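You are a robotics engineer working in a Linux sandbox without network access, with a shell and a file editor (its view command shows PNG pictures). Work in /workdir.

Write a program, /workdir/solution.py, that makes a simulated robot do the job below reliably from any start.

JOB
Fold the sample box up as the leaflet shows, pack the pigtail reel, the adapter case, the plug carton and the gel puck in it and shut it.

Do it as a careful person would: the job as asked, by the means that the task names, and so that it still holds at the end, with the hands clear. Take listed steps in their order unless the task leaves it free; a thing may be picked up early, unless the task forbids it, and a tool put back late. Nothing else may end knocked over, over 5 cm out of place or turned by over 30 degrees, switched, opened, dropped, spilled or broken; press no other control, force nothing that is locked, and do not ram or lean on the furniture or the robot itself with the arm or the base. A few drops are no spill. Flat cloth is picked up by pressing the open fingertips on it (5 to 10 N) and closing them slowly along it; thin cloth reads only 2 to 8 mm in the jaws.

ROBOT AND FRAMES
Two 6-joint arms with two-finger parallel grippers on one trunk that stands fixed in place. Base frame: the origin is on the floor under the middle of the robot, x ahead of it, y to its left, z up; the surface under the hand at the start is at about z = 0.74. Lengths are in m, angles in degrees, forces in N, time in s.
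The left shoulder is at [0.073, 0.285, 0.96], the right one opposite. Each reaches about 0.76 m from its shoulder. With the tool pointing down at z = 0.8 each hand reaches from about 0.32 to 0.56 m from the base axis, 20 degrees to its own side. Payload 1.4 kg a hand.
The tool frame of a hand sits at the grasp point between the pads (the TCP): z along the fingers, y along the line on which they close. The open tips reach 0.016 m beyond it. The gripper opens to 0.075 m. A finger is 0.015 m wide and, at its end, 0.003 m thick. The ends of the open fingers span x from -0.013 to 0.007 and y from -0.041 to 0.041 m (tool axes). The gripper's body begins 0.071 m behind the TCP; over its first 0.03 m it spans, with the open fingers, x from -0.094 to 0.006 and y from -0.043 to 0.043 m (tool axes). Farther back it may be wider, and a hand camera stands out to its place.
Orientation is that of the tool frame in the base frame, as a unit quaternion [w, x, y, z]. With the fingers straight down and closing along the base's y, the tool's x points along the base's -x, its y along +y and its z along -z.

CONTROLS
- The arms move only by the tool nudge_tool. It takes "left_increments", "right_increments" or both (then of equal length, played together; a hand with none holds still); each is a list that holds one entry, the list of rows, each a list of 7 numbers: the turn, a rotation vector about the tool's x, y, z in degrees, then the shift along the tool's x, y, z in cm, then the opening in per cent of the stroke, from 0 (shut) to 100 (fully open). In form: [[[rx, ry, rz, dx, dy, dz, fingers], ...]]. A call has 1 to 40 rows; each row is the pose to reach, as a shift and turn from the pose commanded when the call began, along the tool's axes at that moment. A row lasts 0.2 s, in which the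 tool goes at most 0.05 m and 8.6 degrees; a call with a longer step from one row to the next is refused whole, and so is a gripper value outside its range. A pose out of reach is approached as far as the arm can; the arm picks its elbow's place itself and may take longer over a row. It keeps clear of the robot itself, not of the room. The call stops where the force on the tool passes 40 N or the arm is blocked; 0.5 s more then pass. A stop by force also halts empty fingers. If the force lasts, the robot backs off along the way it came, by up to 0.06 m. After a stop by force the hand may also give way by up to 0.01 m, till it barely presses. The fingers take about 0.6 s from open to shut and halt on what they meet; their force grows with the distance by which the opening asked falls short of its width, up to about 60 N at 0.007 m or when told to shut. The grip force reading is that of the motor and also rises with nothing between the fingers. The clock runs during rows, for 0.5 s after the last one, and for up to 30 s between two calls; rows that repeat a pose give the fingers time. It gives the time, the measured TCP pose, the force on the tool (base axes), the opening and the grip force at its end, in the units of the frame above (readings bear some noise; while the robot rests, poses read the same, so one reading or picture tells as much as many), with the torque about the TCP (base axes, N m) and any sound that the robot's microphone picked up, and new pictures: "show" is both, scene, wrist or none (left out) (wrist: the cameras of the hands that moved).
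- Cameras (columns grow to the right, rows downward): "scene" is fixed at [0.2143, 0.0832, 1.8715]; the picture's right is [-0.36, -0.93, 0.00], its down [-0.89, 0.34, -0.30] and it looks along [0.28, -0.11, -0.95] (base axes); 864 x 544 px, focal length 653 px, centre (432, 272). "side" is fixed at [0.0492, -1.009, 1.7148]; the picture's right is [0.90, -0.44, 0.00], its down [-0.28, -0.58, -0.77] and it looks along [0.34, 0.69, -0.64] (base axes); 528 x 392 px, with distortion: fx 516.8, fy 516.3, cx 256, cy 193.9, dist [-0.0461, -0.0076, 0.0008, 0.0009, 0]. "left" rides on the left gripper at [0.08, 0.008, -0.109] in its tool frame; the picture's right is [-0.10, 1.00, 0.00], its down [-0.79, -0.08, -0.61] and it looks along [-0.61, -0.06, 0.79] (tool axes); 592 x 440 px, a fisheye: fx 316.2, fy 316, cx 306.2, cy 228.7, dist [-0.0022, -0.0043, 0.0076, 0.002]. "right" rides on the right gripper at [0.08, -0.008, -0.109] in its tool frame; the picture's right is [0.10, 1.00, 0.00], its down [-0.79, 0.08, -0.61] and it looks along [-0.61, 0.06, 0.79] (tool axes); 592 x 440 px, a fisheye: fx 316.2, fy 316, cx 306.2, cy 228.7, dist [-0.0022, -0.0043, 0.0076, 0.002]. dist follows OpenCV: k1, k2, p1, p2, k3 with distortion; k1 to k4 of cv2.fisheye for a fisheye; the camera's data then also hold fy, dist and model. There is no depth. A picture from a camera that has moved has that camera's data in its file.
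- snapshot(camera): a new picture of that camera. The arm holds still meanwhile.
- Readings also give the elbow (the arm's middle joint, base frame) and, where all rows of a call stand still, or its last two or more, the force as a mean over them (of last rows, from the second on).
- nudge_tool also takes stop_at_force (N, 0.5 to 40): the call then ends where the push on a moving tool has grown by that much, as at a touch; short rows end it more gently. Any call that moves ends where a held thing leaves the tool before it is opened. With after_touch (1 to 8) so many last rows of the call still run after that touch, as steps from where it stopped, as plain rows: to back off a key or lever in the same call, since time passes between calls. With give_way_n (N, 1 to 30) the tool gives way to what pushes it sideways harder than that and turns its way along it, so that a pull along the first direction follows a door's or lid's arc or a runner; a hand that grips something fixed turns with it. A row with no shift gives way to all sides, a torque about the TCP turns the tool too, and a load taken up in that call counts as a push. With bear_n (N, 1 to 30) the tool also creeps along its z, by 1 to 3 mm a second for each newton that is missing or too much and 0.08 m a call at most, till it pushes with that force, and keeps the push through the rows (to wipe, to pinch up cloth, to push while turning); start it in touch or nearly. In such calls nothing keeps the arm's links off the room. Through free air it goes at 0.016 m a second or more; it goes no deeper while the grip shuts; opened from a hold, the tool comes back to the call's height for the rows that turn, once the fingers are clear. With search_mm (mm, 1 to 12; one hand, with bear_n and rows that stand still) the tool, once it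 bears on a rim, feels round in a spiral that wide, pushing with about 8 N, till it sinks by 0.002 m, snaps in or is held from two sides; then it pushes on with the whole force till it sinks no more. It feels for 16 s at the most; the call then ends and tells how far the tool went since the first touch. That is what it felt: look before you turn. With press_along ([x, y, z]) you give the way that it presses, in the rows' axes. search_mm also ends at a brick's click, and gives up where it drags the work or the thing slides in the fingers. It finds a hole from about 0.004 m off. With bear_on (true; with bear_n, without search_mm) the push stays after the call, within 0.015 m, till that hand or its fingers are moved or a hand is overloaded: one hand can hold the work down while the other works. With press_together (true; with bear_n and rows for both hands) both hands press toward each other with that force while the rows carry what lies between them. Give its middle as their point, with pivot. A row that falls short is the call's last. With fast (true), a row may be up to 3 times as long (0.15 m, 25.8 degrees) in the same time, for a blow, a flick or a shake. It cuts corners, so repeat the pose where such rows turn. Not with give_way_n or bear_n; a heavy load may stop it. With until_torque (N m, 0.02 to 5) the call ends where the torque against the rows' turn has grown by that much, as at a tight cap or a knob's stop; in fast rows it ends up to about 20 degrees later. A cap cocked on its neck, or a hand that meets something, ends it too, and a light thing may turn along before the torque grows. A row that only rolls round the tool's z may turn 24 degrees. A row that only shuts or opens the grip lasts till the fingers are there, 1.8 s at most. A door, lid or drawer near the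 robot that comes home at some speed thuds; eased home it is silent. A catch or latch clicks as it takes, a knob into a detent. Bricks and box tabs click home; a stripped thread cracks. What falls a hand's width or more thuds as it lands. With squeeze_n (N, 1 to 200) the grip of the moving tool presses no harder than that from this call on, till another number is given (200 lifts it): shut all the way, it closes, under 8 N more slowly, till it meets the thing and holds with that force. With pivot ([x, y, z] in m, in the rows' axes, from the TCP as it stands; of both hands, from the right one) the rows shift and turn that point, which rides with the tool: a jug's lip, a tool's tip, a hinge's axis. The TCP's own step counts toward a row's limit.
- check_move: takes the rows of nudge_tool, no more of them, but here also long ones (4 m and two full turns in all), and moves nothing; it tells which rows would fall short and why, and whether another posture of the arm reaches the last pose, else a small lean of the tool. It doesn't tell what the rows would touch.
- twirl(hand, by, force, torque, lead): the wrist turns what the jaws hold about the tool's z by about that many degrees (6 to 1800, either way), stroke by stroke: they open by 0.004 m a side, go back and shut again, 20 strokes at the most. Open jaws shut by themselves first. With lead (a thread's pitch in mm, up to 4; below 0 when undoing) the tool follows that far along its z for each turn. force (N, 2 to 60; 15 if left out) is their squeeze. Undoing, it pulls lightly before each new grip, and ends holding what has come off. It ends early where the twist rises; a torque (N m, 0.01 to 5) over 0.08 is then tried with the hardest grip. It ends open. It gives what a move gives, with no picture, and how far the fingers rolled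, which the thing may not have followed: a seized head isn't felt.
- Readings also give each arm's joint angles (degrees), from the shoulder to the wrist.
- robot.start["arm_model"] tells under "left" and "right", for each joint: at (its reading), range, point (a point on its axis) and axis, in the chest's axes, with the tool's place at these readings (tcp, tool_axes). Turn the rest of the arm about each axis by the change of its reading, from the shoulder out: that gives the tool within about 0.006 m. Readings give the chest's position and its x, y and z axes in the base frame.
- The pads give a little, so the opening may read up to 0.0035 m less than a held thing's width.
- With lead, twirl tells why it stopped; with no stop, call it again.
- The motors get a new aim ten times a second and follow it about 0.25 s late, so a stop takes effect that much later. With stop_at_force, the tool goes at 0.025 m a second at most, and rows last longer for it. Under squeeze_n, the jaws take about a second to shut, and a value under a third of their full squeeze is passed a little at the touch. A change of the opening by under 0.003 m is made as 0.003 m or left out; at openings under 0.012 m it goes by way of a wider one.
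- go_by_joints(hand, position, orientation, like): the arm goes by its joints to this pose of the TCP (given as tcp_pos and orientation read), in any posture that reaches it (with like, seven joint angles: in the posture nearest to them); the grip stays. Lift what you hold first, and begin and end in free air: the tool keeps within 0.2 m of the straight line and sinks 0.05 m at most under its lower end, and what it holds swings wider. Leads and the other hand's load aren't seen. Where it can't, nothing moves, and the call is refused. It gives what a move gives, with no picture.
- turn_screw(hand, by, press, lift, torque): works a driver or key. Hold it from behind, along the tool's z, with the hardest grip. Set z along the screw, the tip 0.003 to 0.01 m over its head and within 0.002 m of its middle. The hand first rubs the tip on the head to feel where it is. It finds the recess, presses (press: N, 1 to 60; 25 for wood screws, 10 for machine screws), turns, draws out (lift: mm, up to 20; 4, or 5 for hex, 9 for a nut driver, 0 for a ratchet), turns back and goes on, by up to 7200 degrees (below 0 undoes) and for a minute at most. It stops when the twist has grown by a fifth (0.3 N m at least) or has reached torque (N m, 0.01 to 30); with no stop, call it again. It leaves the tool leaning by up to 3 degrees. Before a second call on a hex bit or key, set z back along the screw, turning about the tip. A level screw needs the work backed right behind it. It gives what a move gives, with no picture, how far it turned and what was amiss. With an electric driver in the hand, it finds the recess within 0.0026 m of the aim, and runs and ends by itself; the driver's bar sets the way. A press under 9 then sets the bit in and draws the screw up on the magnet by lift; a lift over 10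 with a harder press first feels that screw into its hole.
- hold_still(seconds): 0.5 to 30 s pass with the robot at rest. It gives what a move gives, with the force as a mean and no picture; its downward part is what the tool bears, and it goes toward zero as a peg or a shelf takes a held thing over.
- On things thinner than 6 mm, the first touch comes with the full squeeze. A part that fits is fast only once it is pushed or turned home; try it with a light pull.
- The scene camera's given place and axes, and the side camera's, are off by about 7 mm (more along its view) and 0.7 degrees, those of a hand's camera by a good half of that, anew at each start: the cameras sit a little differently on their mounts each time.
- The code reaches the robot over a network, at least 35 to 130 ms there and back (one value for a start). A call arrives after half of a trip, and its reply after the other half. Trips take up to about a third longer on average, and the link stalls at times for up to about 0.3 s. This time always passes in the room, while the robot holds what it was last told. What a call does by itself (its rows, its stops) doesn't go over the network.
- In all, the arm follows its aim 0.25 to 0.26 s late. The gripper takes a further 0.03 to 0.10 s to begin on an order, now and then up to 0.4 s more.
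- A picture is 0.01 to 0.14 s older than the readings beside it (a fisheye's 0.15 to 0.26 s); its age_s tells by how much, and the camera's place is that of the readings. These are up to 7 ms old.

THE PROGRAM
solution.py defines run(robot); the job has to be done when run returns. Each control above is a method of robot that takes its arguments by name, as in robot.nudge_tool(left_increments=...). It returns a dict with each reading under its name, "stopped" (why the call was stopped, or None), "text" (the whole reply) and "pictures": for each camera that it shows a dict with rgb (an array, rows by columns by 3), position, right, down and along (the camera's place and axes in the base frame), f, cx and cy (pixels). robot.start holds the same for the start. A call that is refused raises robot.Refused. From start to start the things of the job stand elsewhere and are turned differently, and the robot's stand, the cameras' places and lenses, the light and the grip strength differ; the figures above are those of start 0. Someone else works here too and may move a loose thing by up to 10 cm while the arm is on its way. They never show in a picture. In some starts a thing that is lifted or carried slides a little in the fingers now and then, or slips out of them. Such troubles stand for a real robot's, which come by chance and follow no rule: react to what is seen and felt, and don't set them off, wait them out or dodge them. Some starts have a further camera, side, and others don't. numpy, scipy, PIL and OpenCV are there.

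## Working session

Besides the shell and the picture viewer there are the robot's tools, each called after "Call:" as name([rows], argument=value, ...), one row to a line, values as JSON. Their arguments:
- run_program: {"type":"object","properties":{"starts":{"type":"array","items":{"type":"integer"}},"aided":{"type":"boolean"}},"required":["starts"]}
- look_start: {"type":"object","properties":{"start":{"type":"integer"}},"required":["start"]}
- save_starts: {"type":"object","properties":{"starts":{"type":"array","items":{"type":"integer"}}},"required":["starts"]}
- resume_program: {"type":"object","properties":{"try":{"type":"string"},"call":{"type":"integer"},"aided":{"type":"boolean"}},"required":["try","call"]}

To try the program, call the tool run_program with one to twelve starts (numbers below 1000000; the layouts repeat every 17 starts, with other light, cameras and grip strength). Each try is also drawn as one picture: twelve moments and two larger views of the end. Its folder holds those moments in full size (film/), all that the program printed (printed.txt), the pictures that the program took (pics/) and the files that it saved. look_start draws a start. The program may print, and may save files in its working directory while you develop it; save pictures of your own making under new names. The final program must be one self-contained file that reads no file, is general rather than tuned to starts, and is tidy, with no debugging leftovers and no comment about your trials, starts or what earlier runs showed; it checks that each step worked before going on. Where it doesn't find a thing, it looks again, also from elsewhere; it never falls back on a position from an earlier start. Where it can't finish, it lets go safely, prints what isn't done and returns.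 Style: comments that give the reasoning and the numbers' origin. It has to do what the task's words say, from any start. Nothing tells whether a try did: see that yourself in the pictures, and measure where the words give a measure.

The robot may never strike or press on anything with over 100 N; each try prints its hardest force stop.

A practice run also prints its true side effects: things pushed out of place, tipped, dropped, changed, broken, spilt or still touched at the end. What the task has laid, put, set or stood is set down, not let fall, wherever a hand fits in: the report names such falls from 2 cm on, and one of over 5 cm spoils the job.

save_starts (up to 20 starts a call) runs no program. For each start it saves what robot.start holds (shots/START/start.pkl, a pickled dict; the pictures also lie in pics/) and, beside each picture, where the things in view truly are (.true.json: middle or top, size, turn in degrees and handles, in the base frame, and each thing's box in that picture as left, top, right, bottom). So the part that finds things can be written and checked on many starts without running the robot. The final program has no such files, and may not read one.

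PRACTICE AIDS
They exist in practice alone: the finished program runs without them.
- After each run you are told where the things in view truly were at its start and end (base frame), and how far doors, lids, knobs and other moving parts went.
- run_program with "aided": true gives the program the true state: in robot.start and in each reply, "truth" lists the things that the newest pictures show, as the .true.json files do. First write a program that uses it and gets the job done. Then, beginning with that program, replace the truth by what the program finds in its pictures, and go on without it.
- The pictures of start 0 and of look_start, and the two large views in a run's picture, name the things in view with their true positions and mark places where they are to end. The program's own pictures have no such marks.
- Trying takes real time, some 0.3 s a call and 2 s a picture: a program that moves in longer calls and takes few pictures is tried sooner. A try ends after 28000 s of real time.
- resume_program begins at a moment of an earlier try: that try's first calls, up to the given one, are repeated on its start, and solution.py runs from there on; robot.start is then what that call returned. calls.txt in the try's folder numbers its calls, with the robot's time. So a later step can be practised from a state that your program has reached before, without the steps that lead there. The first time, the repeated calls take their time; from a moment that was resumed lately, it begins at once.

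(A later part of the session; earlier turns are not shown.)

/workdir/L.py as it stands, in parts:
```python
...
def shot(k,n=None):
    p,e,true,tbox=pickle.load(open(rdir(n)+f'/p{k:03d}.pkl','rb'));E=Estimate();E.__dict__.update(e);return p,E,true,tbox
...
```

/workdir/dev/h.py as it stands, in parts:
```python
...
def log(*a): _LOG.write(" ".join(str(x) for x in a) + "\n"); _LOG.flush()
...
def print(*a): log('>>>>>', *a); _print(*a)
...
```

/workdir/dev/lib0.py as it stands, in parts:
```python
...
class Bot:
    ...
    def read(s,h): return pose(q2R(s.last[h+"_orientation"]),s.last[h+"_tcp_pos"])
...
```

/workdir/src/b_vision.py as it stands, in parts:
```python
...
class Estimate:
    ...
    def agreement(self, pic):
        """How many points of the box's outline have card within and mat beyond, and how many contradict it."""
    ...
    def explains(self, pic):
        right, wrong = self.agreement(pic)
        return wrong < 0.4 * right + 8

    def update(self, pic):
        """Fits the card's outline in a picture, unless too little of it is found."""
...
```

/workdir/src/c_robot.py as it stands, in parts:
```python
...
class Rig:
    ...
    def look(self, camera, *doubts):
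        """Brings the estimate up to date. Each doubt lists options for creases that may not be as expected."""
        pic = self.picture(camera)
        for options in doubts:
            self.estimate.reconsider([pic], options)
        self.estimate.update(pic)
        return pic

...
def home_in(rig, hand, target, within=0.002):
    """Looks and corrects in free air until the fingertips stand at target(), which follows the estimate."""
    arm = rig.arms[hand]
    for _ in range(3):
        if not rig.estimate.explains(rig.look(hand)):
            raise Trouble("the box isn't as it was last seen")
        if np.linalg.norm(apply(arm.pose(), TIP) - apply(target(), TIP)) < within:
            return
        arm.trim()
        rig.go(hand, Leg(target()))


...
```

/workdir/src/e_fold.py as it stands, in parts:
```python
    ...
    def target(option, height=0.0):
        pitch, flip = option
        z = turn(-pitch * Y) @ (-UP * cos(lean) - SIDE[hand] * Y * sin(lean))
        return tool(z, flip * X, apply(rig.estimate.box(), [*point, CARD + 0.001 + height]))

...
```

Call:
run_program(starts=[5,10,11,12], aided=true)

```text
start 5: the program ran to its end; ended at 1030 s after 721 calls; force stops 0; side effects: none; picture: runs/080_start5/film.png
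truly, at the start (base frame, m): sample box middle [0.412, 0.194, 0.741], turned -144.0 degrees; pigtail reel middle [0.535, 0.427, 0.75], turned 171.0 degrees; sample box inside top [0.413, 0.193, 0.743], turned -144.0 degrees; adapter case middle [0.53, -0.156, 0.75], turned 7.0 degrees; plug carton middle [0.399, 0.443, 0.749], turned 179.0 degrees; gel puck middle [0.505, -0.258, 0.749], turned -139.0 degrees; sample box front wall middle [0.353, 0.275, 0.741], turned to -0.0 degrees (shut 90.0, open 0.0); sample box wall top middle [0.338, 0.295, 0.741], turned to -0.0 degrees (shut 90.0, open 0.0); sample box inner wall middle [0.323, 0.316, 0.741], turned to 0.0 degrees (shut 90.0, open 0.0); sample box right front ear middle [0.259, 0.209, 0.741], turned to -0.0 degrees (shut 90.0, open 0.0); sample box right side middle [0.319, 0.127, 0.741], turned to 0.0 degrees (shut 90.0, open 0.0); sample box left front ear middle [0.444, 0.344, 0.741], turned to -0.0 degrees (shut 90.0, open 0.0); sample box left side middle [0.504, 0.262, 0.741], turned to 0.0 degrees (shut 90.0, open 0.0); sample box back wall middle [0.47, 0.114, 0.741], turned to -0.0 degrees (shut 90.0, open 0.0); sample box right back ear middle [0.378, 0.047, 0.741], turned to 0.0 degrees (shut 90.0, open 0.0); sample box left back ear middle [0.562, 0.182, 0.741], turned to 0.0 degrees (shut 90.0, open 0.0)
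truly, at the end (base frame, m): sample box middle [0.434, 0.033, 0.741], turned -178.0 degrees; pigtail reel middle [0.391, 0.06, 0.753], turned -142.0 degrees; sample box inside top [0.434, 0.031, 0.743], turned -178.0 degrees; adapter case middle [0.467, 0.056, 0.753], turned 5.0 degrees; plug carton middle [0.404, -0.005, 0.752], turned 2.0 degrees; gel puck middle [0.472, 0.0, 0.752], turned -45.0 degrees; sample box right front ear middle [0.368, 0.104, 0.764], turned to 89.6 degrees (shut 90.0, open 0.0); sample box wall top middle [0.431, 0.106, 0.787], turned to 81.8 degrees (shut 90.0, open 0.0); sample box front wall middle [0.431, 0.11, 0.764], turned to 89.4 degrees (shut 90.0, open 0.0); sample box inner wall middle [0.431, 0.102, 0.765], turned to 97.2 degrees (shut 90.0, open 0.0); sample box lid flap middle [0.431, 0.098, 0.762], turned to 84.4 degrees (shut 90.0, open 0.0); sample box left front ear middle [0.494, 0.109, 0.764], turned to 89.6 degrees (shut 90.0, open 0.0); sample box right side middle [0.342, 0.029, 0.764], turned to 89.7 degrees (shut 90.0, open 0.0); sample box right lid wing middle [0.346, 0.024, 0.766], turned to 87.6 degrees (shut 90.0, open 0.0); sample box right back ear middle [0.371, -0.043, 0.764], turned to 89.6 degrees (shut 90.0, open 0.0); sample box lid middle [0.434, 0.026, 0.783], turned to 95.3 degrees (shut 90.0, open 0.0)
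truly, parts that move: sample box front wall turns from 90 (shut) to 0 (open) degrees: -0 at the start, -0.1 to 92.3 on the way, 89.4 at the end; sample box wall top turns from 90 (shut) to 0 (open) degrees: -0 at the start, -0.3 to 98.5 on the way, 81.8 at the end; sample box inner wall turns from 90 (shut) to 0 (open) degrees: 0 at the start, 0 to 109.2 on the way, 97.2 at the end; sample box right front ear turns from 90 (shut) to 0 (open) degrees: -0 at the start, -16 to 140.2 on the way, 89.6 at the end; sample box right side turns from 90 (shut) to 0 (open) degrees: 0 at the start, 0 to 141.8 on the way, 89.7 at the end; sample box left front ear turns from 90 (shut) to 0 (open) degrees: -0 at the start, -18 to 142.5 on the way, 89.6 at the end; sample box left side turns from 90 (shut) to 0 (open) degrees: 0 at the start, 0 to 142.6 on the way, 89.7 at the end; sample box back wall turns from 90 (shut) to 0 (open) degrees: -0 at the start, -4.7 to 90.6 on the way, 87.2 at the end

start 10: the program ran to its end; ended at 1034 s after 719 calls; force stops 0; side effects: none; picture: runs/080_start10/film.png
truly, at the start (base frame, m): sample box middle [0.474, -0.088, 0.741], turned -123.0 degrees; pigtail reel middle [0.55, 0.108, 0.75], turned -48.0 degrees; sample box inside top [0.475, -0.089, 0.743], turned -123.0 degrees; adapter case middle [0.482, -0.345, 0.75], turned -73.0 degrees; plug carton middle [0.45, 0.196, 0.749], turned 141.0 degrees; gel puck middle [0.401, -0.351, 0.749], turned -19.0 degrees; sample box left front ear middle [0.452, 0.063, 0.741], turned to -0.0 degrees (shut 90.0, open 0.0)
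truly, at the end (base frame, m): sample box middle [0.441, 0.037, 0.741], turned -177.0 degrees; pigtail reel middle [0.396, 0.056, 0.753], turned 19.0 degrees; sample box inside top [0.441, 0.035, 0.743], turned -177.0 degrees; adapter case middle [0.473, 0.06, 0.753], turned 5.0 degrees; plug carton middle [0.408, -0.001, 0.752], turned 4.0 degrees; sample box wall top middle [0.437, 0.111, 0.787], turned to 83.0 degrees (shut 90.0, open 0.0); sample box front wall middle [0.437, 0.114, 0.764], turned to 89.4 degrees (shut 90.0, open 0.0); sample box inner wall middle [0.437, 0.107, 0.765], turned to 96.1 degrees (shut 90.0, open 0.0); sample box lid flap middle [0.437, 0.102, 0.762], turned to 85.0 degrees (shut 90.0, open 0.0); sample box left front ear middle [0.5, 0.114, 0.764], turned to 89.6 degrees (shut 90.0, open 0.0); sample box right side middle [0.349, 0.032, 0.764], turned to 89.6 degrees (shut 90.0, open 0.0); sample box right lid wing middle [0.353, 0.028, 0.766], turned to 87.6 degrees (shut 90.0, open 0.0); sample box lid middle [0.441, 0.03, 0.783], turned to 94.7 degrees (shut 90.0, open 0.0); sample box right back ear middle [0.379, -0.04, 0.764], turned to 90.0 degrees (shut 90.0, open 0.0); sample box back wall middle [0.445, -0.04, 0.764], turned to 87.9 degrees (shut 90.0, open 0.0); sample box left side middle [0.532, 0.042, 0.764], turned to 89.6 degrees (shut 90.0, open 0.0)
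truly, parts that move: sample box left front ear turns from 90 (shut) to 0 (open) degrees: -0 at the start, -24.3 to 141.8 on the way, 89.6 at the end; sample box inner wall turns from 90 (shut) to 0 (open) degrees: 0 at the start, 0 to 109.5 on the way, 96.1 at the end; sample box wall top turns from 90 (shut) to 0 (open) degrees: -0 at the start, -0 to 98.4 on the way, 83 at the end; sample box front wall turns from 90 (shut) to 0 (open) degrees: -0 at the start, -0 to 92 on the way, 89.4 at the end; sample box left side turns from 90 (shut) to 0 (open) degrees: 0 at the start, 0 to 144.9 on the way, 89.6 at the end; sample box right side turns from 90 (shut) to 0 (open) degrees: 0 at the start, 0 to 139.7 on the way, 89.6 at the end; sample box right back ear turns from 90 (shut) to 0 (open) degrees: 0 at the start, -12.7 to 141.5 on the way, 90 at the end; sample box right front ear turns from 90 (shut) to 0 (open) degrees: -0 at the start, -11 to 140.1 on the way, 89.6 at the end

start 11: the program ran to its end; ended at 1031 s after 688 calls; force stops 0; side effects: none; picture: runs/080_start11/film.png
truly, at the start (base frame, m): sample box middle [0.44, -0.085, 0.741], turned -111.0 degrees; pigtail reel middle [0.314, 0.136, 0.75], turned 139.0 degrees; sample box inside top [0.442, -0.086, 0.743], turned -111.0 degrees; adapter case middle [0.422, -0.494, 0.75], turned 143.0 degrees; plug carton middle [0.476, 0.098, 0.749], turned 158.0 degrees; gel puck middle [0.513, -0.327, 0.749], turned -162.0 degrees; sample box inner wall middle [0.3, -0.03, 0.741], turned to 0.0 degrees (shut 90.0, open 0.0); sample box wall top middle [0.323, -0.04, 0.741], turned to -0.0 degrees (shut 90.0, open 0.0); sample box left front ear middle [0.387,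 0.058, 0.741], turned to -0.0 degrees (shut 90.0, open 0.0); sample box front wall middle [0.348, -0.049, 0.741], turned to -0.0 degrees (shut 90.0, open 0.0); sample box right front ear middle [0.304, -0.154, 0.741], turned to -0.0 degrees (shut 90.0, open 0.0); sample box left side middle [0.481, 0.021, 0.741], turned to 0.0 degrees (shut 90.0, open 0.0); sample box right side middle [0.399, -0.191, 0.741], turned to 0.0 degrees (shut 90.0, open 0.0); sample box right back ear middle [0.491, -0.227, 0.741], turned to 0.0 degrees (shut 90.0, open 0.0); sample box left back ear middle [0.573, -0.015, 0.741], turned to 0.0 degrees (shut 90.0, open 0.0); sample box back wall middle [0.533, -0.121, 0.741], turned to -0.0 degrees (shut 90.0, open 0.0)
truly, at the end (base frame, m): sample box middle [0.442, 0.033, 0.741], turned -178.0 degrees; pigtail reel middle [0.398, 0.055, 0.753], turned 122.0 degrees; sample box inside top [0.442, 0.031, 0.743], turned -178.0 degrees; adapter case middle [0.471, 0.056, 0.753], turned -176.0 degrees; plug carton middle [0.412, -0.006, 0.752], turned 2.0 degrees; gel puck middle [0.478, -0.002, 0.752], turned -53.0 degrees; sample box wall top middle [0.439, 0.106, 0.787], turned to 82.2 degrees (shut 90.0, open 0.0); sample box right front ear middle [0.376, 0.103, 0.764], turned to 89.6 degrees (shut 90.0, open 0.0); sample box front wall middle [0.439, 0.109, 0.764], turned to 89.4 degrees (shut 90.0, open 0.0); sample box inner wall middle [0.439, 0.102, 0.765], turned to 96.8 degrees (shut 90.0, open 0.0); sample box lid flap middle [0.439, 0.098, 0.763], turned to 85.2 degrees (shut 90.0, open 0.0); sample box left front ear middle [0.502, 0.108, 0.764], turned to 89.6 degrees (shut 90.0, open 0.0); sample box right side middle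 [0.35, 0.029, 0.764], turned to 89.5 degrees (shut 90.0, open 0.0); sample box right back ear middle [0.378, -0.043, 0.764], turned to 89.8 degrees (shut 90.0, open 0.0); sample box right lid wing middle [0.354, 0.024, 0.767], turned to 87.6 degrees (shut 90.0, open 0.0); sample box lid middle [0.442, 0.026, 0.784], turned to 94.4 degrees (shut 90.0, open 0.0)
truly, parts that move: sample box inner wall turns from 90 (shut) to 0 (open) degrees: 0 at the start, -0.4 to 109.9 on the way, 96.8 at the end; sample box wall top turns from 90 (shut) to 0 (open) degrees: -0 at the start, -0.6 to 98.4 on the way, 82.2 at the end; sample box left front ear turns from 90 (shut) to 0 (open) degrees: -0 at the start, -18.7 to 141.2 on the way, 89.6 at the end; sample box front wall turns from 90 (shut) to 0 (open) degrees: -0 at the start, -0.1 to 91.8 on the way, 89.4 at the end; sample box right front ear turns from 90 (shut) to 0 (open) degrees: -0 at the start, -19.6 to 141.4 on the way, 89.6 at the end; sample box left side turns from 90 (shut) to 0 (open) degrees: 0 at the start, 0 to 142.9 on the way, 89.5 at the end; sample box right side turns from 90 (shut) to 0 (open) degrees: 0 at the start, 0 to 143.1 on the way, 89.5 at the end; sample box right back ear turns from 90 (shut) to 0 (open) degrees: 0 at the start, -20.5 to 141.8 on the way, 89.8 at the end

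start 12: the program ran to its end; ended at 731 s after 506 calls; force stops 0; side effects: none; picture: runs/080_start12/film.png
truly, at the start (base frame, m): sample box middle [0.371, -0.143, 0.741], turned -65.0 degrees; pigtail reel middle [0.397, 0.168, 0.75], turned 39.0 degrees; sample box inside top [0.373, -0.142, 0.743], turned -65.0 degrees; adapter case middle [0.528, -0.331, 0.75], turned 129.0 degrees; plug carton middle [0.349, 0.071, 0.749], turned -70.0 degrees; gel puck middle [0.45, -0.312, 0.749], turned 85.0 degrees; sample box right front ear middle [0.327, -0.289, 0.741], turned to -0.0 degrees (shut 90.0, open 0.0); sample box right side middle [0.419, -0.246, 0.741], turned to 0.0 degrees (shut 90.0, open 0.0); sample box front wall middle [0.281, -0.185, 0.741], turned to -0.0 degrees (shut 90.0, open 0.0); sample box wall top middle [0.258, -0.195, 0.741], turned to -0.0 degrees (shut 90.0, open 0.0); sample box inner wall middle [0.234, -0.206, 0.741], turned to 0.0 degrees (shut 90.0, open 0.0); sample box left side middle [0.323, -0.039, 0.741], turned to 0.0 degrees (shut 90.0, open 0.0); sample box left front ear middle [0.231, -0.082, 0.741], turned to -0.0 degrees (shut 90.0, open 0.0); sample box right back ear middle [0.508, -0.205, 0.741], turned to 0.0 degrees (shut 90.0, open 0.0); sample box left back ear middle [0.413, 0.002, 0.741], turned to 0.0 degrees (shut 90.0, open 0.0); sample box back wall middle [0.461, -0.101, 0.741], turned to -0.0 degrees (shut 90.0, open 0.0)
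truly, at the end (base frame, m): sample box middle [0.385, 0.028, 0.742], turned -180.0 degrees; pigtail reel middle [0.356, 0.43, 0.75], turned 109.0 degrees; sample box inside top [0.385, 0.026, 0.743], turned -180.0 degrees; adapter case middle [0.361, -0.428, 0.75], turned 179.0 degrees; plug carton middle [0.459, 0.432, 0.749], turned 0.0 degrees; gel puck middle [0.46, -0.429, 0.749], turned 79.0 degrees; sample box lid flap middle [0.387, -0.255, 0.742], turned to 0.4 degrees (shut 90.0, open 0.0); sample box inner wall middle [0.384, 0.135, 0.802], turned to 1.4 degrees (shut 90.0, open 0.0); sample box right lid wing middle [0.282, -0.169, 0.742], turned to 0.1 degrees (shut 90.0, open 0.0); sample box wall top middle [0.384, 0.136, 0.777], turned to 46.7 degrees (shut 90.0, open 0.0); sample box lid middle [0.387, -0.166, 0.742], turned to -0.0 degrees (shut 90.0, open 0.0); sample box right front ear middle [0.317, 0.105, 0.768], turned to 80.9 degrees (shut 90.0, open 0.0); sample box front wall middle [0.384, 0.12, 0.758], turned to 45.2 degrees (shut 90.0, open 0.0); sample box left lid wing middle [0.491, -0.168, 0.742], turned to 0.3 degrees (shut 90.0, open 0.0); sample box left front ear middle [0.451, 0.106, 0.768], turned to 81.7 degrees (shut 90.0, open 0.0); sample box right back ear middle [0.315, -0.05, 0.768], turned to 81.6 degrees (shut 90.0, open 0.0)
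truly, parts that move: sample box right front ear turns from 90 (shut) to 0 (open) degrees: -0 at the start, -15.3 to 140.2 on the way, 80.9 at the end; sample box right side turns from 90 (shut) to 0 (open) degrees: 0 at the start, 0 to 141.7 on the way, 80.8 at the end; sample box front wall turns from 90 (shut) to 0 (open) degrees: -0 at the start, -0 to 89.4 on the way, 45.2 at the end; sample box wall top turns from 90 (shut) to 0 (open) degrees: -0 at the start, -0.6 to 82.7 on the way, 46.7 at the end; sample box inner wall turns from 90 (shut) to 0 (open) degrees: 0 at the start, -0.1 to 5.7 on the way, 1.4 at the end; sample box left side turns from 90 (shut) to 0 (open) degrees: 0 at the start, 0 to 146.2 on the way, 82.1 at the end; sample box left front ear turns from 90 (shut) to 0 (open) degrees: -0 at the start, -27.9 to 141.6 on the way, 81.7 at the end; sample box right back ear turns from 90 (shut) to 0 (open) degrees: 0 at the start, -16.9 to 141.6 on the way, 81.6 at the end
While clearing the table: the pigtail reel is no longer where it was.
While rolling the front wall over: the box isn't as it was last seen.
While rolling the front wall over: the box isn't as it was last seen.
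While rolling the front wall over: the box isn't as it was last seen.
While rolling the front wall over: the box isn't as it was last seen.
```

```bash
cd /workdir; ./summ 4
```

```text
## 080_start10 lid_shut call 719 t=1034
sides_up [247] near 30rr crease_over go
sides_up [250] near 31rr crease_over go
sides_up [251] near 31rr unhand go
edges_in [636] !! anchor [-0.5  1.8  0.4 -0.8 -0.7 -0.4]: box 0.418 0.020 0 y-128 t0 e[-6  5  0]0 
edges_in [637] !! anchor [-0.1  1.8  0.4 -0.5  0.1  0.1]: box 0.418 0.020 0 y-128 t0 e[-6  5  0]0 
pack_items [643] !! anchor [-0.1  1.8  0.4 -0.5  0.3  0.1]: box 0.418 0.020 0 y-128 t0 e[-7  6  0]1 
## 080_start11 lid_shut call 688 t=1031
sides_up [215] near 33rr crease_over go
sides_up [218] near 33rr crease_over go
sides_up [219] near 34rr unhand go
sides_up [307] !! anchor [-0.   1.7 -0.2  0.3  0.3 -0.5]: box 0.391 -0.042 1 y-95 t0 e[-8  5 -1]1 
sides_up [308] !! anchor [-0.   1.6 -0.2  0.3  0.2 -0. ]: box 0.391 -0.042 1 y-95 t0 e[-8  5 -1]1 
sides_up [310] !! anchor [-0.   1.6 -0.2  0.2  0.  -0. ]: box 0.391 -0.042 1 y-95 t0 e[-8  5 -1]1 
## 080_start12 front_curled call 402 t=583
 [29] >>>>> While clearing the table: the pigtail reel is no longer where it was.
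sides_up [243] near 27rr crease_over go
sides_up [246] near 28rr crease_over go
sides_up [247] near 30rr unhand go
front_curled [409] >>>>> While rolling the front wall over: the box isn't as it was last seen.
front_curled [430] >>>>> While rolling the front wall over: the box isn't as it was last seen.
front_curled [454] >>>>> While rolling the front wall over: the box isn't as it was last seen.
front_curled [492] >>>>> While rolling the front wall over: the box isn't as it was last seen.
front_curled [506] <run_path>.Trouble: rolling the front wall over hasn't worked
## 080_start5 lid_shut call 721 t=1030
```

```bash
cd /workdir && awk '/mark front_up/,0' runs/080_start12/log.txt | cut -c1-230 | head -40; cat va.py; sed -n '/def explains/,/^def \|^class /p' src/b_vision.py | head -40; sed -n '/def agreement/,/def /p' src/b_vision.py
```

```text
=== mark front_up call 382 t=553
[385] look left 267/9 l tip[  18 -154   87] miss[ 0 -2 -2][0 0 0] g39.9/0 F[0 1 1] box 0.389 0.026 1 y-178 t0 e[ 3  0 -1]-0 
[388] look left 260/7 l tip[  16 -148   85] miss[-1 -2  0][0 0 0] g39.9/0 F[0 0 1] box 0.389 0.026 1 y-178 t0 e[ 3  0 -1]-0 
[391] pinched: l tip[  -3 -107   39] miss[-3 -1  2][0 0 0] g2.3/54 F[0 0 0] box 0.389 0.025 1 y-178 t0 e[ 3  1 -1]-0 
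[394] held: l tip[  -1 -106   38] miss[-1  2  4][1 0 0] g2.7/29 F[ 0 -1  5] box 0.390 0.026 1 y-178 t0 e[ 2  0 -1]-0 top=83/0 inner=6/0
[401] survey: 380/4 280/1 292/2 box 0.385 0.026 1 y-178 t0 e[ 2  0 -1]-0 front=43/36 top=47/59 inner=2/0
=== mark front_curled call 402 t=583
[405] look right 76/26 r tip[ 1 63 30] miss[ 1  1 -1][0 0 0] g0.0/41 F[-1  0  0] box 0.385 0.026 1 y-178 t0 e[2 0 0]-0 
[409] look left 42/43 l tip[  2 -91  40] miss[-3 -1  1][0 1 0] g74.9/0 F[1 0 1] box 0.385 0.026 0 y-178 t0 e[2 0 1]-0 front=44/36
>>>>> While rolling the front wall over: the box isn't as it was last seen.
[423] survey: 336/14 281/0 294/0 box 0.383 0.021 0 y-178 t0 e[2 0 1]-0 top=47/57
[426] look right 71/7 r tip[ 0 64 31] miss[ 1  0 -1][0 0 0] g0.0/41 F[0 0 0] box 0.383 0.021 0 y-178 t0 e[2 0 1]-0 
[430] look left 16/64 l tip[  0 -93  42] miss[ 2 -2 -2][ 0 -1  0] g74.9/0 F[1 1 1] box 0.383 0.021 0 y-178 t0 e[2 0 0]-0 front=45/38
>>>>> While rolling the front wall over: the box isn't as it was last seen.
[444] survey: 342/10 280/1 293/0 box 0.381 0.017 0 y-178 t0 e[ 2 -1  0]-0 inner=1/-3
[447] look right 73/3 r tip[ 1 66 29] miss[ 1  1 -2][ 0  0 -1] g0.0/42 F[0 1 1] box 0.381 0.017 0 y-178 t0 e[ 2 -1  0]-0 
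[450] look right 71/3 r tip[-1 63 32] miss[-1  3 -1][0 0 0] g0.0/42 F[0 0 0] box 0.381 0.017 0 y-178 t0 e[ 2 -1  0]-0 
[454] look left 14/27 l tip[  2 -89  43] miss[-2 -1  2][0 1 0] g74.9/0 F[ 1 -1  0] box 0.381 0.017 0 y-178 t0 e[ 2 -1  0]-0 
>>>>> While rolling the front wall over: the box isn't as it was last seen.
[468] survey: 355/9 306/0 294/0 box 0.379 0.013 0 y-178 t0 e[ 2 -1  0]-0 front=45/41 top=47/54 inner=1/-1
[471] look left 172/2 l tip[102   1  65] miss[1 2 1][0 0 0] g33.8/0 F[-1  1  0] box 0.379 0.013 0 y-178 t0 e[ 2 -1  0]-0 
[474] look left 162/3 l tip[101   1  59] miss[1 1 0][0 0 0] g33.8/0 F[ 1 -1  1] box 0.379 0.013 0 y-178 t0 e[ 2 -1  0]-0 
[477] pinched: l tip[96  2 21] miss[2 2 0][0 0 0] g2.3/54 F[0 0 4] box 0.378 0.013 0 y-178 t0 e[ 3 -1  0]-0 
[481] look left 169/3 l tip[99 -1 66] miss[-1  0  2][0 0 0] g30.0/0 F[ 0  0 -1] box 0.386 0.031 1 y-180 t0 e[ 2 -1 -1]0 
[485] look right 76/3 r tip[ 1 65 30] miss[ 0  0 -1][0 0 0] g0.0/37 F[1 0 1] box 0.386 0.031 1 y-180 t0 e[ 2  0 -1]0 
[488] look right 74/1 r tip[ 0 63 32] miss[ 0  2 -1][0 0 0] g0.0/37 F[1 1 0] box 0.386 0.031 1 y-180 t0 e[ 2  0 -1]0 
[492] look left 6/13 l tip[  0 -92  43] miss[ 0 -1  0][0 0 0] g74.9/0 F[1 0 1] box 0.386 0.032 0 y-180 t0 e[2 0 0]0 
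>>>>> While rolling the front wall over: the box isn't as it was last seen.
[506] survey: 382/8 272/1 296/1 box 0.385 0.028 1 y-180 t0 e[ 2 -2 -1]0 front=45/40 top=47/49 inner=1/7
Traceback (most recent call last):
  File "solution.py", line 2253, in stages
    for n, f in fs: f(rig); rig.mark(n)
                    ~^^^^^
  File "solution.py", line 2101, in front_rolled
    raise Trouble("rolling the front wall over hasn't worked")
<run_path>.Trouble: rolling the front wall over hasn't worked

exec(open('L.py').read())
n=int(sys.argv[1]) if sys.argv[1].isdigit() else sys.argv[1]; ks=[int(k) for k in sys.argv[2:]]
show([agree_img(k,n) for k in ks],3 if len(ks)!=4 else 2,0.8)
    def explains(self, pic):
        right, wrong = self.agreement(pic)
        return wrong < 0.4 * right + 8

    def update(self, pic):
        """Fits the card's outline in a picture, unless too little of it is found."""
        def pixels(x):
            return project(pic, apply(inv(self.view(pic, x)), placed(frames(self.angles(x)), panel, P)))

        used = np.r_[np.r_[self.FIXED[pic["hand"]], self.PLAY[pic["hand"]]] if "hand" in pic else self.SCENE, 30:50]
        x, prior = self.x, np.linalg.inv(self.P)
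        for widest in (48, 32, 20, 12, 6, 3, 3):
            panel, P, uv, normal, distance = silhouette(pic, self.view(pic, x), self.angles(x))
            if len(uv) < 10:
                return
            J = np.zeros((len(uv), len(x)))
            for k in used:
                J[:, k] = ((pixels(x + 0.01 * (np.arange(len(x)) == k)) - uv) * normal).sum(1) / 0.01
            reach = np.clip(3 * np.sqrt((J @ self.P * J).sum(1)), 3, widest)
            offset, found = card_edges(pic, uv, normal, reach)
            # Half a pixel and 0.3 mm of model error; neighbours share theirs, so six points count as one.
            noise, step = np.hypot(0.5, 0.0003 * pic["f"] / distance), np.zeros(len(x))
            for t in np.linspace(1, 0, 5):
                scale = np.maximum(noise, reach / 8 * 4**t)
                weight = found / (1 + ((offset - J @ step) / scale) ** 2) / scale**2 / 6
                information = J.T @ (J * weight[:, None]) + prior
                step = np.linalg.solve(information, J.T @ (weight * offset) + prior @ (self.x - x))
            x = x + step
        if np.sum(found & (abs(offset - J @ step) < 2 * noise)) >= max(15, 0.5 * found.sum()):
            self.x, self.P = x, np.linalg.inv(information)


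# ---------------------------------------------------------------- finding things on the table

CELL = 0.002
GRID = np.stack(np.meshgrid(np.arange(0.05, 0.9, CELL), np.arange(-0.66, 0.66, CELL), indexing="ij"), -1)


def table_pixels(pic, camera, height):
    def agreement(self, pic):
        """How many points of the box's outline have card within and mat beyond, and how many contradict it."""
        _, _, uv, normal, distance = silhouette(pic, self.view(pic), self.angles())
        if not len(uv):
            return 0, 0
        step = normal * np.maximum(3, 0.004 * pic["f"] / distance)[:, None]
        within, beyond = sample(evidence(pic), np.array([uv - step, uv + step]))
        clear = sample(drawn(pic, self.view(pic), self.angles()), (uv + step)[None])[0] == 0
        return np.sum((within > 0) & (beyond < 0)), np.sum((within < 0) | clear & (beyond > 0))

    def explains(self, pic):
```

```bash
cd /workdir && cat L.py | head -40; python3 va.py 080_start12 399 400 401 409
```

```text
import glob,sys,pickle,json,time
for f in sorted(glob.glob('/workdir/src/[a-f]_*.py')): exec(open(f).read())
from PIL import Image
np.set_printoptions(precision=3, suppress=True, linewidth=200)
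def rdir(n=None): return sorted(glob.glob('/workdir/runs/*'))[-1] if n is None else glob.glob(f'/workdir/runs/{n:03d}_*')[0] if isinstance(n,int) else '/workdir/runs/'+n
def load(n=None): return pickle.load(open(rdir(n)+'/log.pkl','rb'))
def shot(k,n=None):
    p,e,true,tbox=pickle.load(open(rdir(n)+f'/p{k:03d}.pkl','rb'));E=Estimate();E.__dict__.update(e);return p,E,true,tbox
def show(ims,cols=3,scale=1,out='/workdir/pics/m.png'):
    ims=[cv2.resize(i,None,fx=scale,fy=scale,interpolation=cv2.INTER_AREA) for i in ims]
    h=max(i.shape[0] for i in ims);w=max(i.shape[1] for i in ims);W=np.zeros((h*((len(ims)+cols-1)//cols),w*cols,3),np.uint8)
    for j,i in enumerate(ims): W[j//cols*h:j//cols*h+i.shape[0],j%cols*w:j%cols*w+i.shape[1]]=i
    Image.fromarray(W).save(out)
def truth(s):
    T={}
    for f in glob.glob(f'/workdir/shots/{s}/pics/*.true.json'):
        for t in json.load(open(f))['things']: T[t['name']]=t
    return T
def start(s): return pickle.load(open(f'/workdir/shots/{s}/start.pkl','rb'))
def overlay(p,E,scale=1):
    im=cv2.resize(p['rgb'],None,fx=scale,fy=scale,interpolation=cv2.INTER_CUBIC);panel,P,uv,n,d=silhouette(p,inv(E.box())@E.camera(p),E.angles())[:5]
    for u in uv: cv2.circle(im,(int(u[0]*scale),int(u[1]*scale)),0 if scale==1 else 1,(255,0,0),-1)
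    return im
def agree_img(k,n=None,upd=True):
    p,E,true,tbox=shot(k,n)
    if upd: E.update(p)
    _, _, uv, normal, distance = silhouette(p, E.view(p), E.angles())
    step = normal * np.maximum(3, 0.004 * p["f"] / distance)[:, None]
    within, beyond = sample(evidence(p), np.array([uv - step, uv + step]))
    im=p['rgb'].copy()
    for u,w,b in zip(uv,within,beyond):
        cv2.circle(im,(int(u[0]),int(u[1])),2,(255,0,0) if w<0 else (255,0,255) if b>0 else (0,255,0) if w>0 and b<0 else (255,255,0),-1)
    return imTraceback (most recent call last):
  File "/workdir/va.py", line 3, in <module>
    show([agree_img(k,n) for k in ks],3 if len(ks)!=4 else 2,0.8)
          ~~~~~~~~~^^^^^
  File "<string>", line 25, in agree_img
  File "<string>", line 8, in shot
FileNotFoundError: [Errno 2] No such file or directory: '/workdir/runs/080_start12/p399.pkl'
```

View /workdir/pics/m.png

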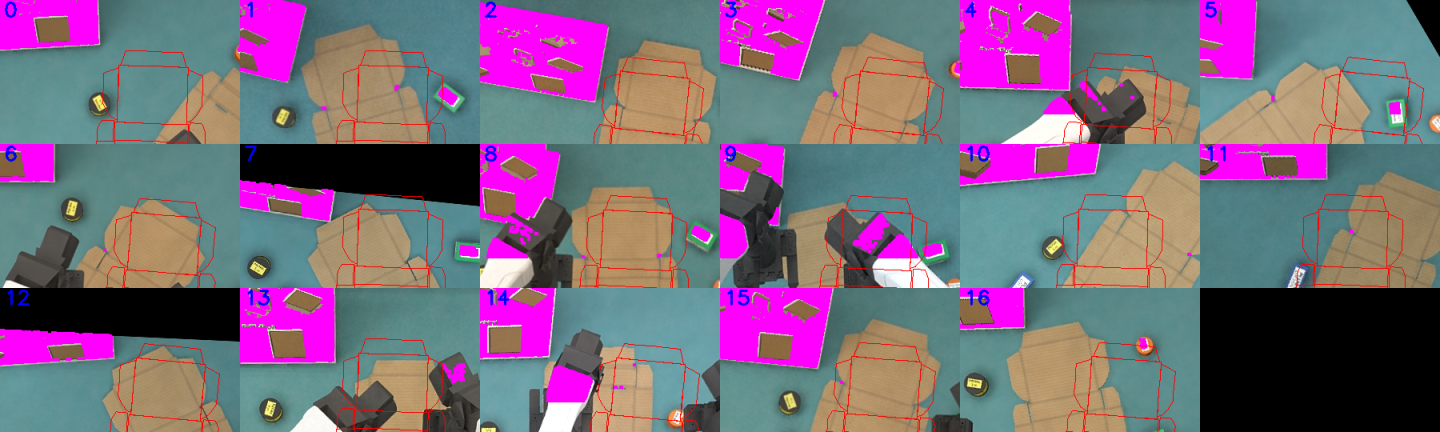

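```bash
cd /workdir && sed -n 140,345p src/b_vision.py
```

```text
    P["lid"] = ("back", (0, 121.3), (1, 0), whole([(87, 121.3), (87, 264.5)]))
    P["flap"] = ("lid", (0, 264.5), (1, 0), whole([(82.5, 264.5), (70.2, 301.3)]))
    for s, flip in ((1, list), (-1, mirrored)):
        P["side", s] = ("base", (91.5 * s, 0), (0, -s), flip(
            [(91.5, -73.2), (136.5, -73.2), (136.5, 73.2), (91.5, 73.2)]))
        P["ear", s, -1] = (("side", s), (0, -73.2), (-1, 0), flip(
            [(94.9, -131.7), (124.6, -131.7), (134.6, -111.9), (134.6, -73.2), (94.9, -73.2)]))
        P["ear", s, 1] = (("side", s), (0, 73.2), (1, 0), flip(
            [(94.9, 73.2), (134.6, 73.2), (134.6, 105.5), (124.5, 125.7), (94.9, 125.7)]))
        P["wing", s] = ("lid", (87 * s, 0), (0, -s), flip(
            [(87, 127.2), (100, 132.8), (112, 146.4), (123.9, 168.4), (123.9, 243.5), (87, 258.2)]))
    slot = [(32.2, -72.1), (32.2, -67.5), (68.7, -67.5), (68.7, -72.1)]
    return ({name: (parent, np.array([*pivot, 1.5]) / 1000, np.array([*axis, 0.0]), np.array(outline) / 1000)
             for name, (parent, pivot, axis, outline) in P.items()},
            [np.array(slot) / 1000, np.array(mirrored(slot)) / 1000])


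PANELS, SLOTS = make_panels()


def frames(angles):
    """Where each panel has gone from its place in the flat blank, at these crease angles."""
    F = {"": np.eye(4)}
    for name, (parent, pivot, axis, _) in PANELS.items():
        F[name] = F[parent] @ about(pivot, axis * angles.get(name, 0.0))
    del F[""]
    return F


def inside(outline, p):
    a, b = outline[None], np.roll(outline, -1, 0)[None]
    x, y = p[:, None, 0], p[:, None, 1]
    crosses = (a[..., 1] > y) != (b[..., 1] > y)
    crosses &= x < a[..., 0] + (y - a[..., 1]) * (b[..., 0] - a[..., 0]) / (b[..., 1] - a[..., 1] + 1e-15)
    return crosses.sum(1) % 2 == 1


def rim_points(step=0.005):
    """Points round every panel and slot: the panel's number, the point and the way out of the card."""
    rows = []
    for k, outline in [(k, p[3]) for k, p in enumerate(PANELS.values())] + [(0, slot) for slot in SLOTS]:
        for a, b in zip(outline, np.roll(outline, -1, 0)):
            n, t = round(np.linalg.norm(b - a) / step), unit(b - a)
            rows += [(k, *(a + (b - a) * (i + 0.5) / n), CARD / 2, t[1], -t[0], 0) for i in range(n)]
    rows = np.array(rows)
    return rows[:, 0].astype(int), rows[:, 1:4], rows[:, 4:]


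RIM = rim_points()
# The outlines with their edges cut in four, since a fisheye bends them.
OUTLINES = {name: np.array([(*(a + (b - a) * i / 4), CARD / 2) for a, b in zip(p[3], np.roll(p[3], -1, 0))
                            for i in range(4)]) for name, p in PANELS.items()}


def placed(F, panel, P):
    M = np.array(list(F.values()))[panel]
    return np.einsum("nij,nj->ni", M[:, :3, :3], P) + M[:, :3, 3]


def first_hit(F, eye, rays):
    """The multiple of each ray at which it first meets the card (inf: never)."""
    nearest = np.full(len(rays), np.inf)
    for name, T in F.items():
        o, d = apply(inv(T), eye), rays @ T[:3, :3]
        for face in (0, CARD):
            t = (face - o[2]) / np.where(abs(d[:, 2]) < 1e-9, 1e-9, d[:, 2])
            p = o[:2] + t[:, None] * d[:, :2]
            hit = (t > 0) & (t < nearest) & inside(PANELS[name][3], p)
            if name == "base":
                hit &= ~inside(SLOTS[0], p) & ~inside(SLOTS[1], p)
            nearest[hit] = t[hit]
    return nearest


def silhouette(pic, C, angles):
    """The rim points that a camera at C (box frame) sees against the mat, with pixels, normals and distances."""
    panel, P, out = RIM
    F, eye, Ci = frames(angles), C[:3, 3], inv(C)
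    R = np.array(list(F.values()))[panel, :3, :3]
    out, up = np.einsum("nij,nj->ni", R, out), R[:, :, 2]
    along, view = np.cross(up, out), placed(F, panel, P) - eye
    distance = np.linalg.norm(view, axis=1)
    # Of a cut edge that faces the camera the far corner makes the outline, else the near one.
    corner = np.sign((up * view).sum(1)) * np.where((out * view).sum(1) < 0, 1, -1)
    P = P + np.outer(corner * CARD / 2, UP)
    points = placed(F, panel, P)
    beside = np.cross(view, along)
    beside *= (np.sign((beside * out).sum(1)) / (np.linalg.norm(beside, axis=1) + 1e-9))[:, None]
    uv = project(pic, apply(Ci, points))
    t = project(pic, apply(Ci, points + 0.001 * along)) - uv
    normal = np.c_[t[:, 1], -t[:, 0]] / (np.linalg.norm(t, axis=1)[:, None] + 1e-9)
    normal *= np.sign(((project(pic, apply(Ci, points + 0.001 * beside)) - uv) * normal).sum(1))[:, None]
    size = np.array(pic["rgb"].shape[1::-1])
    k = np.flatnonzero((uv > 4).all(1) & (uv < size - 4).all(1) & (apply(Ci, points)[:, 2] > 0.01))
    past = points[k] + beside[k] * np.maximum(0.0022, 2.5 * distance[k] / pic["f"])[:, None]
    k = k[np.isinf(first_hit(F, eye, past - eye))]
    return panel[k], P[k], uv[k], normal[k], distance[k]


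def card_edges(pic, uv, normal, reach):
    """How far along each normal brown card gives way to teal mat, and where it does so at all."""
    rgb = pic["rgb"].astype(np.float32)
    s = np.arange(-reach.max() - 4, reach.max() + 4.01, 0.5)
    line = sample(rgb, uv[:, None] + normal[:, None] * s[:, None])
    warm = line[..., 0] - line[..., 2]
    tone, i = warm / (line.sum(2) + 30), np.arange(8, len(s) - 8)
    card = np.max([tone[:, i - k] for k in (4, 6, 8)], 0) > 0.09
    mat = np.min([tone[:, i + k] for k in (3, 5, 7)], 0) < -0.05
    drop = tone[:, i - 3] - tone[:, i + 3] + tone[:, i - 1] - tone[:, i + 1]
    far = abs(s[i]) / reach[:, None]
    score = np.where(card & mat & (far <= 1), drop * (1 - 0.5 * far**2), 0)
    window = i[score.argmax(1)][:, None] + np.arange(-6, 7)
    return steepest(-np.take_along_axis(warm, window, 1), s[window]), score.max(1) > 0.12


def drawn(pic, C, angles):
    """1 at the pixels that the box covers for a camera at C (box frame)."""
    mask, Ci = np.zeros(pic["rgb"].shape[:2], np.uint8), inv(C)
    for name, F in frames(angles).items():
        uv = np.clip(project(pic, apply(Ci @ F, OUTLINES[name])) - 0.5, -3000, 3000)
        cv2.fillPoly(mask, [np.int32(8 * uv)], 1, shift=3)
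    return mask


class Estimate:
    """A Kalman filter over all that the pictures tell, in degrees and mm.

    A joint stands some degrees off its reading: by a fixed offset, and by a play that changes
    as it moves. The scene camera's mount, the box's pose and its creases make up the rest."""

    FIXED = {"left": np.arange(0, 6), "right": np.arange(6, 12)}
    PLAY = {"left": np.arange(12, 18), "right": np.arange(18, 24)}
    SCENE, BOX = np.arange(24, 30), np.arange(30, 36)
    CREASE = {name: 35 + k for k, name in enumerate(PANELS) if k}
    PLAY_SPREAD = 0.4

    def __init__(self):
        self.x, self.origin = np.zeros(50), np.eye(4)
        self.P = np.diag(np.r_[[1.5, 1.5, 2, 2.5, 2, 2] * 2, [self.PLAY_SPREAD] * 12,
                               0.5, 0.5, 0.5, 5, 5, 10, [1] * 6, [0.1] * 14] ** 2)

    def offsets(self, hand, x=None):
        x = self.x if x is None else x
        return x[self.FIXED[hand]] + x[self.PLAY[hand]]

    def box(self, x=None):
        return nudged(self.origin, (self.x if x is None else x)[self.BOX])

    def angles(self, x=None):
        return {name: (self.x if x is None else x)[k] for name, k in self.CREASE.items()}

    def rim(self):
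        return apply(self.box(), placed(frames(self.angles()), *RIM[:2]))

    def camera(self, pic, x=None):
        if "hand" in pic:
            return tool_at(pic["hand"], pic["joints"] + self.offsets(pic["hand"], x)) @ pic["mount"]
        return nudged(camera_pose(pic), (self.x if x is None else x)[self.SCENE])

    def reset(self, k, value, spread):
        self.x[k], self.P[k], self.P[:, k] = value, 0, 0
        self.P[k, k] = np.square(spread)

    def expect(self, crease, angle, spread):
        self.reset(self.CREASE[crease], angle, spread)

    def put_box(self, T, mm, degrees, lying=True):
        self.origin = on_table(*T[:2, 3], yaw_of(T)) if lying else T
        self.reset(self.BOX, 0, [0.25, 0.25, degrees, mm, mm, 0.4] if lying else [degrees] * 3 + [mm] * 3)

    def box_touched(self, mm=2.0, degrees=1.0):
        self.P[self.BOX, self.BOX] += np.square([0, 0, degrees, mm, mm, 0])

    def arm_moved(self, hand, travel):
        """The play is taken to be a new one after the joints have turned by some 20 degrees."""
        k, keep = self.PLAY[hand], np.exp(-0.2 - travel / 20)
        self.x[k] *= keep
        self.P[k] *= keep
        self.P[:, k] *= keep
        self.P[k, k] += (1 - keep**2) * self.PLAY_SPREAD**2

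    def view(self, pic, x=None):
        return inv(self.box(x)) @ self.camera(pic, x)

    def reconsider(self, pics, options):
        """Takes the option for some creases' angles with which the box covers the most card and the least mat.

        A change must be worth two pixels a degree, so that a crease which isn't in view stays as expected."""
        now, views = self.angles(), [self.view(pic) for pic in pics]

        def score(option):
            change = sum(abs(angle - now[crease]) for crease, angle in option.items())
            covers = [evidence(pic)[drawn(pic, C, {**now, **option}) > 0].sum() for pic, C in zip(pics, views)]
            return sum(covers) - 2 * change

        for crease, angle in max([{crease: now[crease] for crease in options[0]}, *options], key=score).items():
            self.expect(crease, angle, 4)

    def agreement(self, pic):
        """How many points of the box's outline have card within and mat beyond, and how many contradict it."""
        _, _, uv, normal, distance = silhouette(pic, self.view(pic), self.angles())
        if not len(uv):
            return 0, 0
        step = normal * np.maximum(3, 0.004 * pic["f"] / distance)[:, None]
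        within, beyond = sample(evidence(pic), np.array([uv - step, uv + step]))
        clear = sample(drawn(pic, self.view(pic), self.angles()), (uv + step)[None])[0] == 0
```

```bash
cd /workdir && ls runs/080_start12/p*.pkl | sed 's/.*\/p//; s/.pkl//' | awk '$1>392 && $1<432' | tr '\n' ' '; python3 va.py 080_start12 398 400 409 430
```

```text
394 398 400 401 405 409 420 422 423 426 430 
```

View /workdir/pics/m.png

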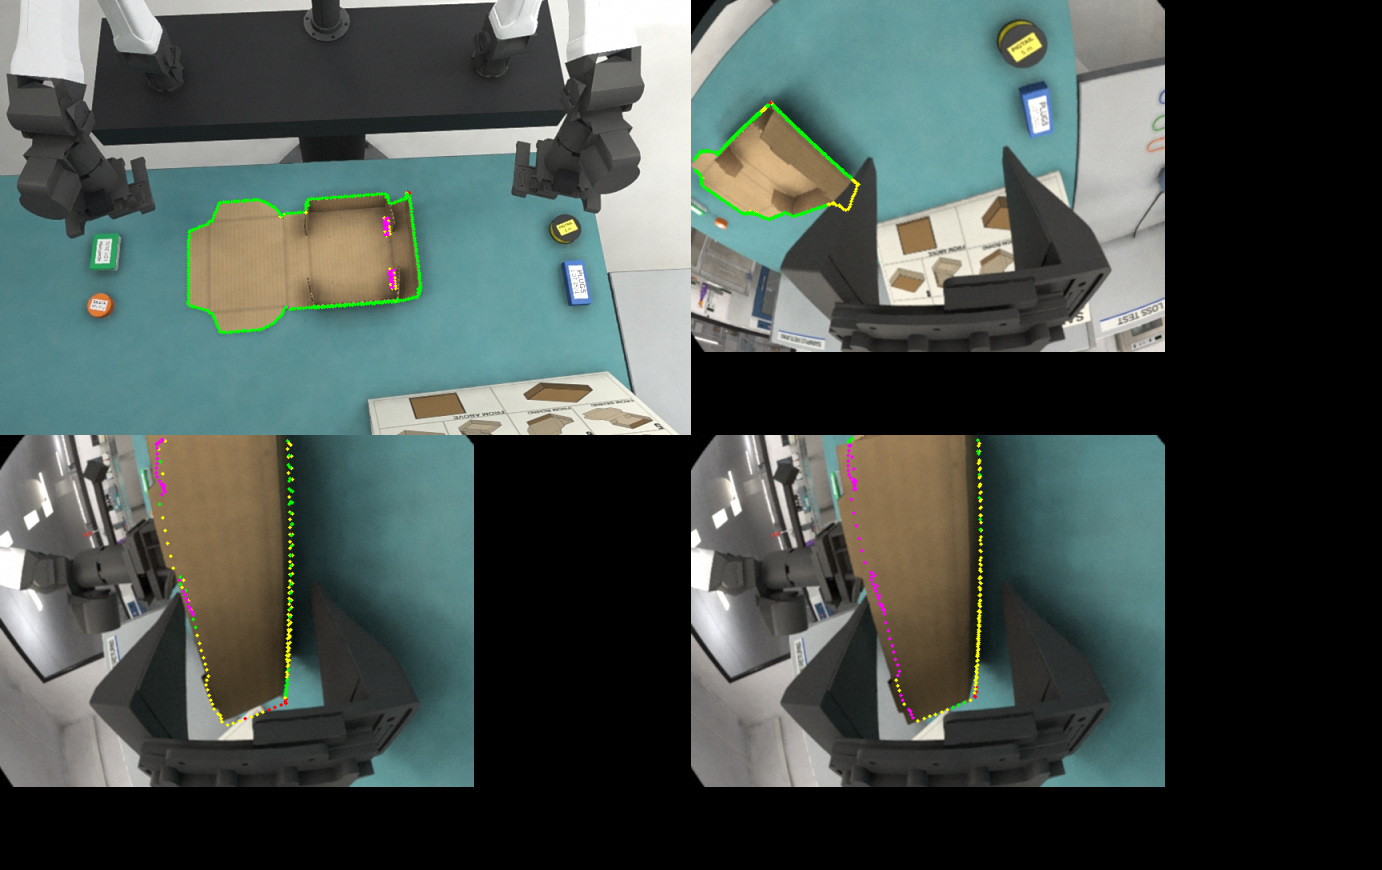

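```bash
cd /workdir && python3 - <<'E'
p='src/b_vision.py'; s=open(p).read()
s=s.replace('''    def agreement(self, pic):
        """How many points of the box's outline have card within and mat beyond, and how many contradict it."""''','''    def agreement(self, pic, slack=0.004):
        """How many points of the box's outline have card within and mat beyond, and how many contradict it."""''')
s=s.replace("np.maximum(3, 0.004 * pic[\"f\"] / distance)[:, None]","np.maximum(3, slack * pic[\"f\"] / distance)[:, None]")
s=s.replace('''    def explains(self, pic):
        right, wrong = self.agreement(pic)''','''    def explains(self, pic, slack=0.004):
        right, wrong = self.agreement(pic, slack)''')
open(p,'w').write(s)
p='src/c_robot.py'; s=open(p).read()
s=s.replace('''    """Looks and corrects in free air until the fingertips stand at target(), which follows the estimate."""
''','''    """Looks and corrects in free air until the fingertips stand at target(), which follows the estimate.

    Creases that are 10 degrees off put an edge 0.009 m off; beyond that the box must have been moved."""
''')
s=s.replace("if not rig.estimate.explains(rig.look(hand)):","if not rig.estimate.explains(rig.look(hand), 0.009):")
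open(p,'w').write(s)
E
cat > t23.py <<'E'
exec(open('L.py').read())
import re
out=[]
for d in sorted(glob.glob('runs/080_*'))+sorted(glob.glob('runs/077_*')):
    for l in open(d+'/log.txt'):
        m=re.match(r'\[(\d+)\] look (\w+) (\d+)/(\d+)',l)
        if m and int(m[4])>0.2*int(m[3])+4:
            p,E,true,tb=shot(int(m[1]),d[5:]); E.update(p)
            out.append((d[5:],m[1],m[2],m[3]+'/'+m[4],'%d/%d'%E.agreement(p,0.009)))
for o in out: print(*o)
E
python3 t23.py; for d in runs/080_* runs/077_*; do grep -B1 "mark front_curled" $d/log.txt | head -1 | sed 's/.*e\[/e[/' ; done
```

```text
080_start12 405 right 76/26 60/2
080_start12 409 left 42/43 103/18
080_start12 430 left 16/64 107/31
080_start12 454 left 14/27 81/13
080_start12 492 left 6/13 63/2
077_start3 638 right 72/36 44/38
077_start3 641 right 70/35 49/32
077_start3 745 left 86/47 86/39
077_start3 765 left 119/46 113/22
077_start3 771 right 183/64 211/33
077_start4 609 right 207/82 204/12
077_start5 604 right 38/42 27/36
077_start5 616 right 45/40 26/33
e[-6  4 -1]0 front=46/45 top=45/47 inner=2/0
e[-10   6  -1]1 front=48/45 top=44/51 inner=2/0
e[ 2  0 -1]-0 front=43/36 top=47/59 inner=2/0
e[ 0 10 -1]1 front=45/45 top=45/46 inner=1/0
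e[ 2  7 -1]1 front=45/44 top=43/46 inner=2/0
e[12 -5 -1]-1 front=46/42
e[ 0 10 -1]1 front=46/46 top=44/46 inner=2/0
e[ 2 -3 -1]-1 front=48/47 top=47/51 inner=2/0
e[  5 -12  -1]-2 front=46/44 top=42/46 inner=1/0
```

```bash
cd /workdir && ./mk
```

```text
(no output)
```

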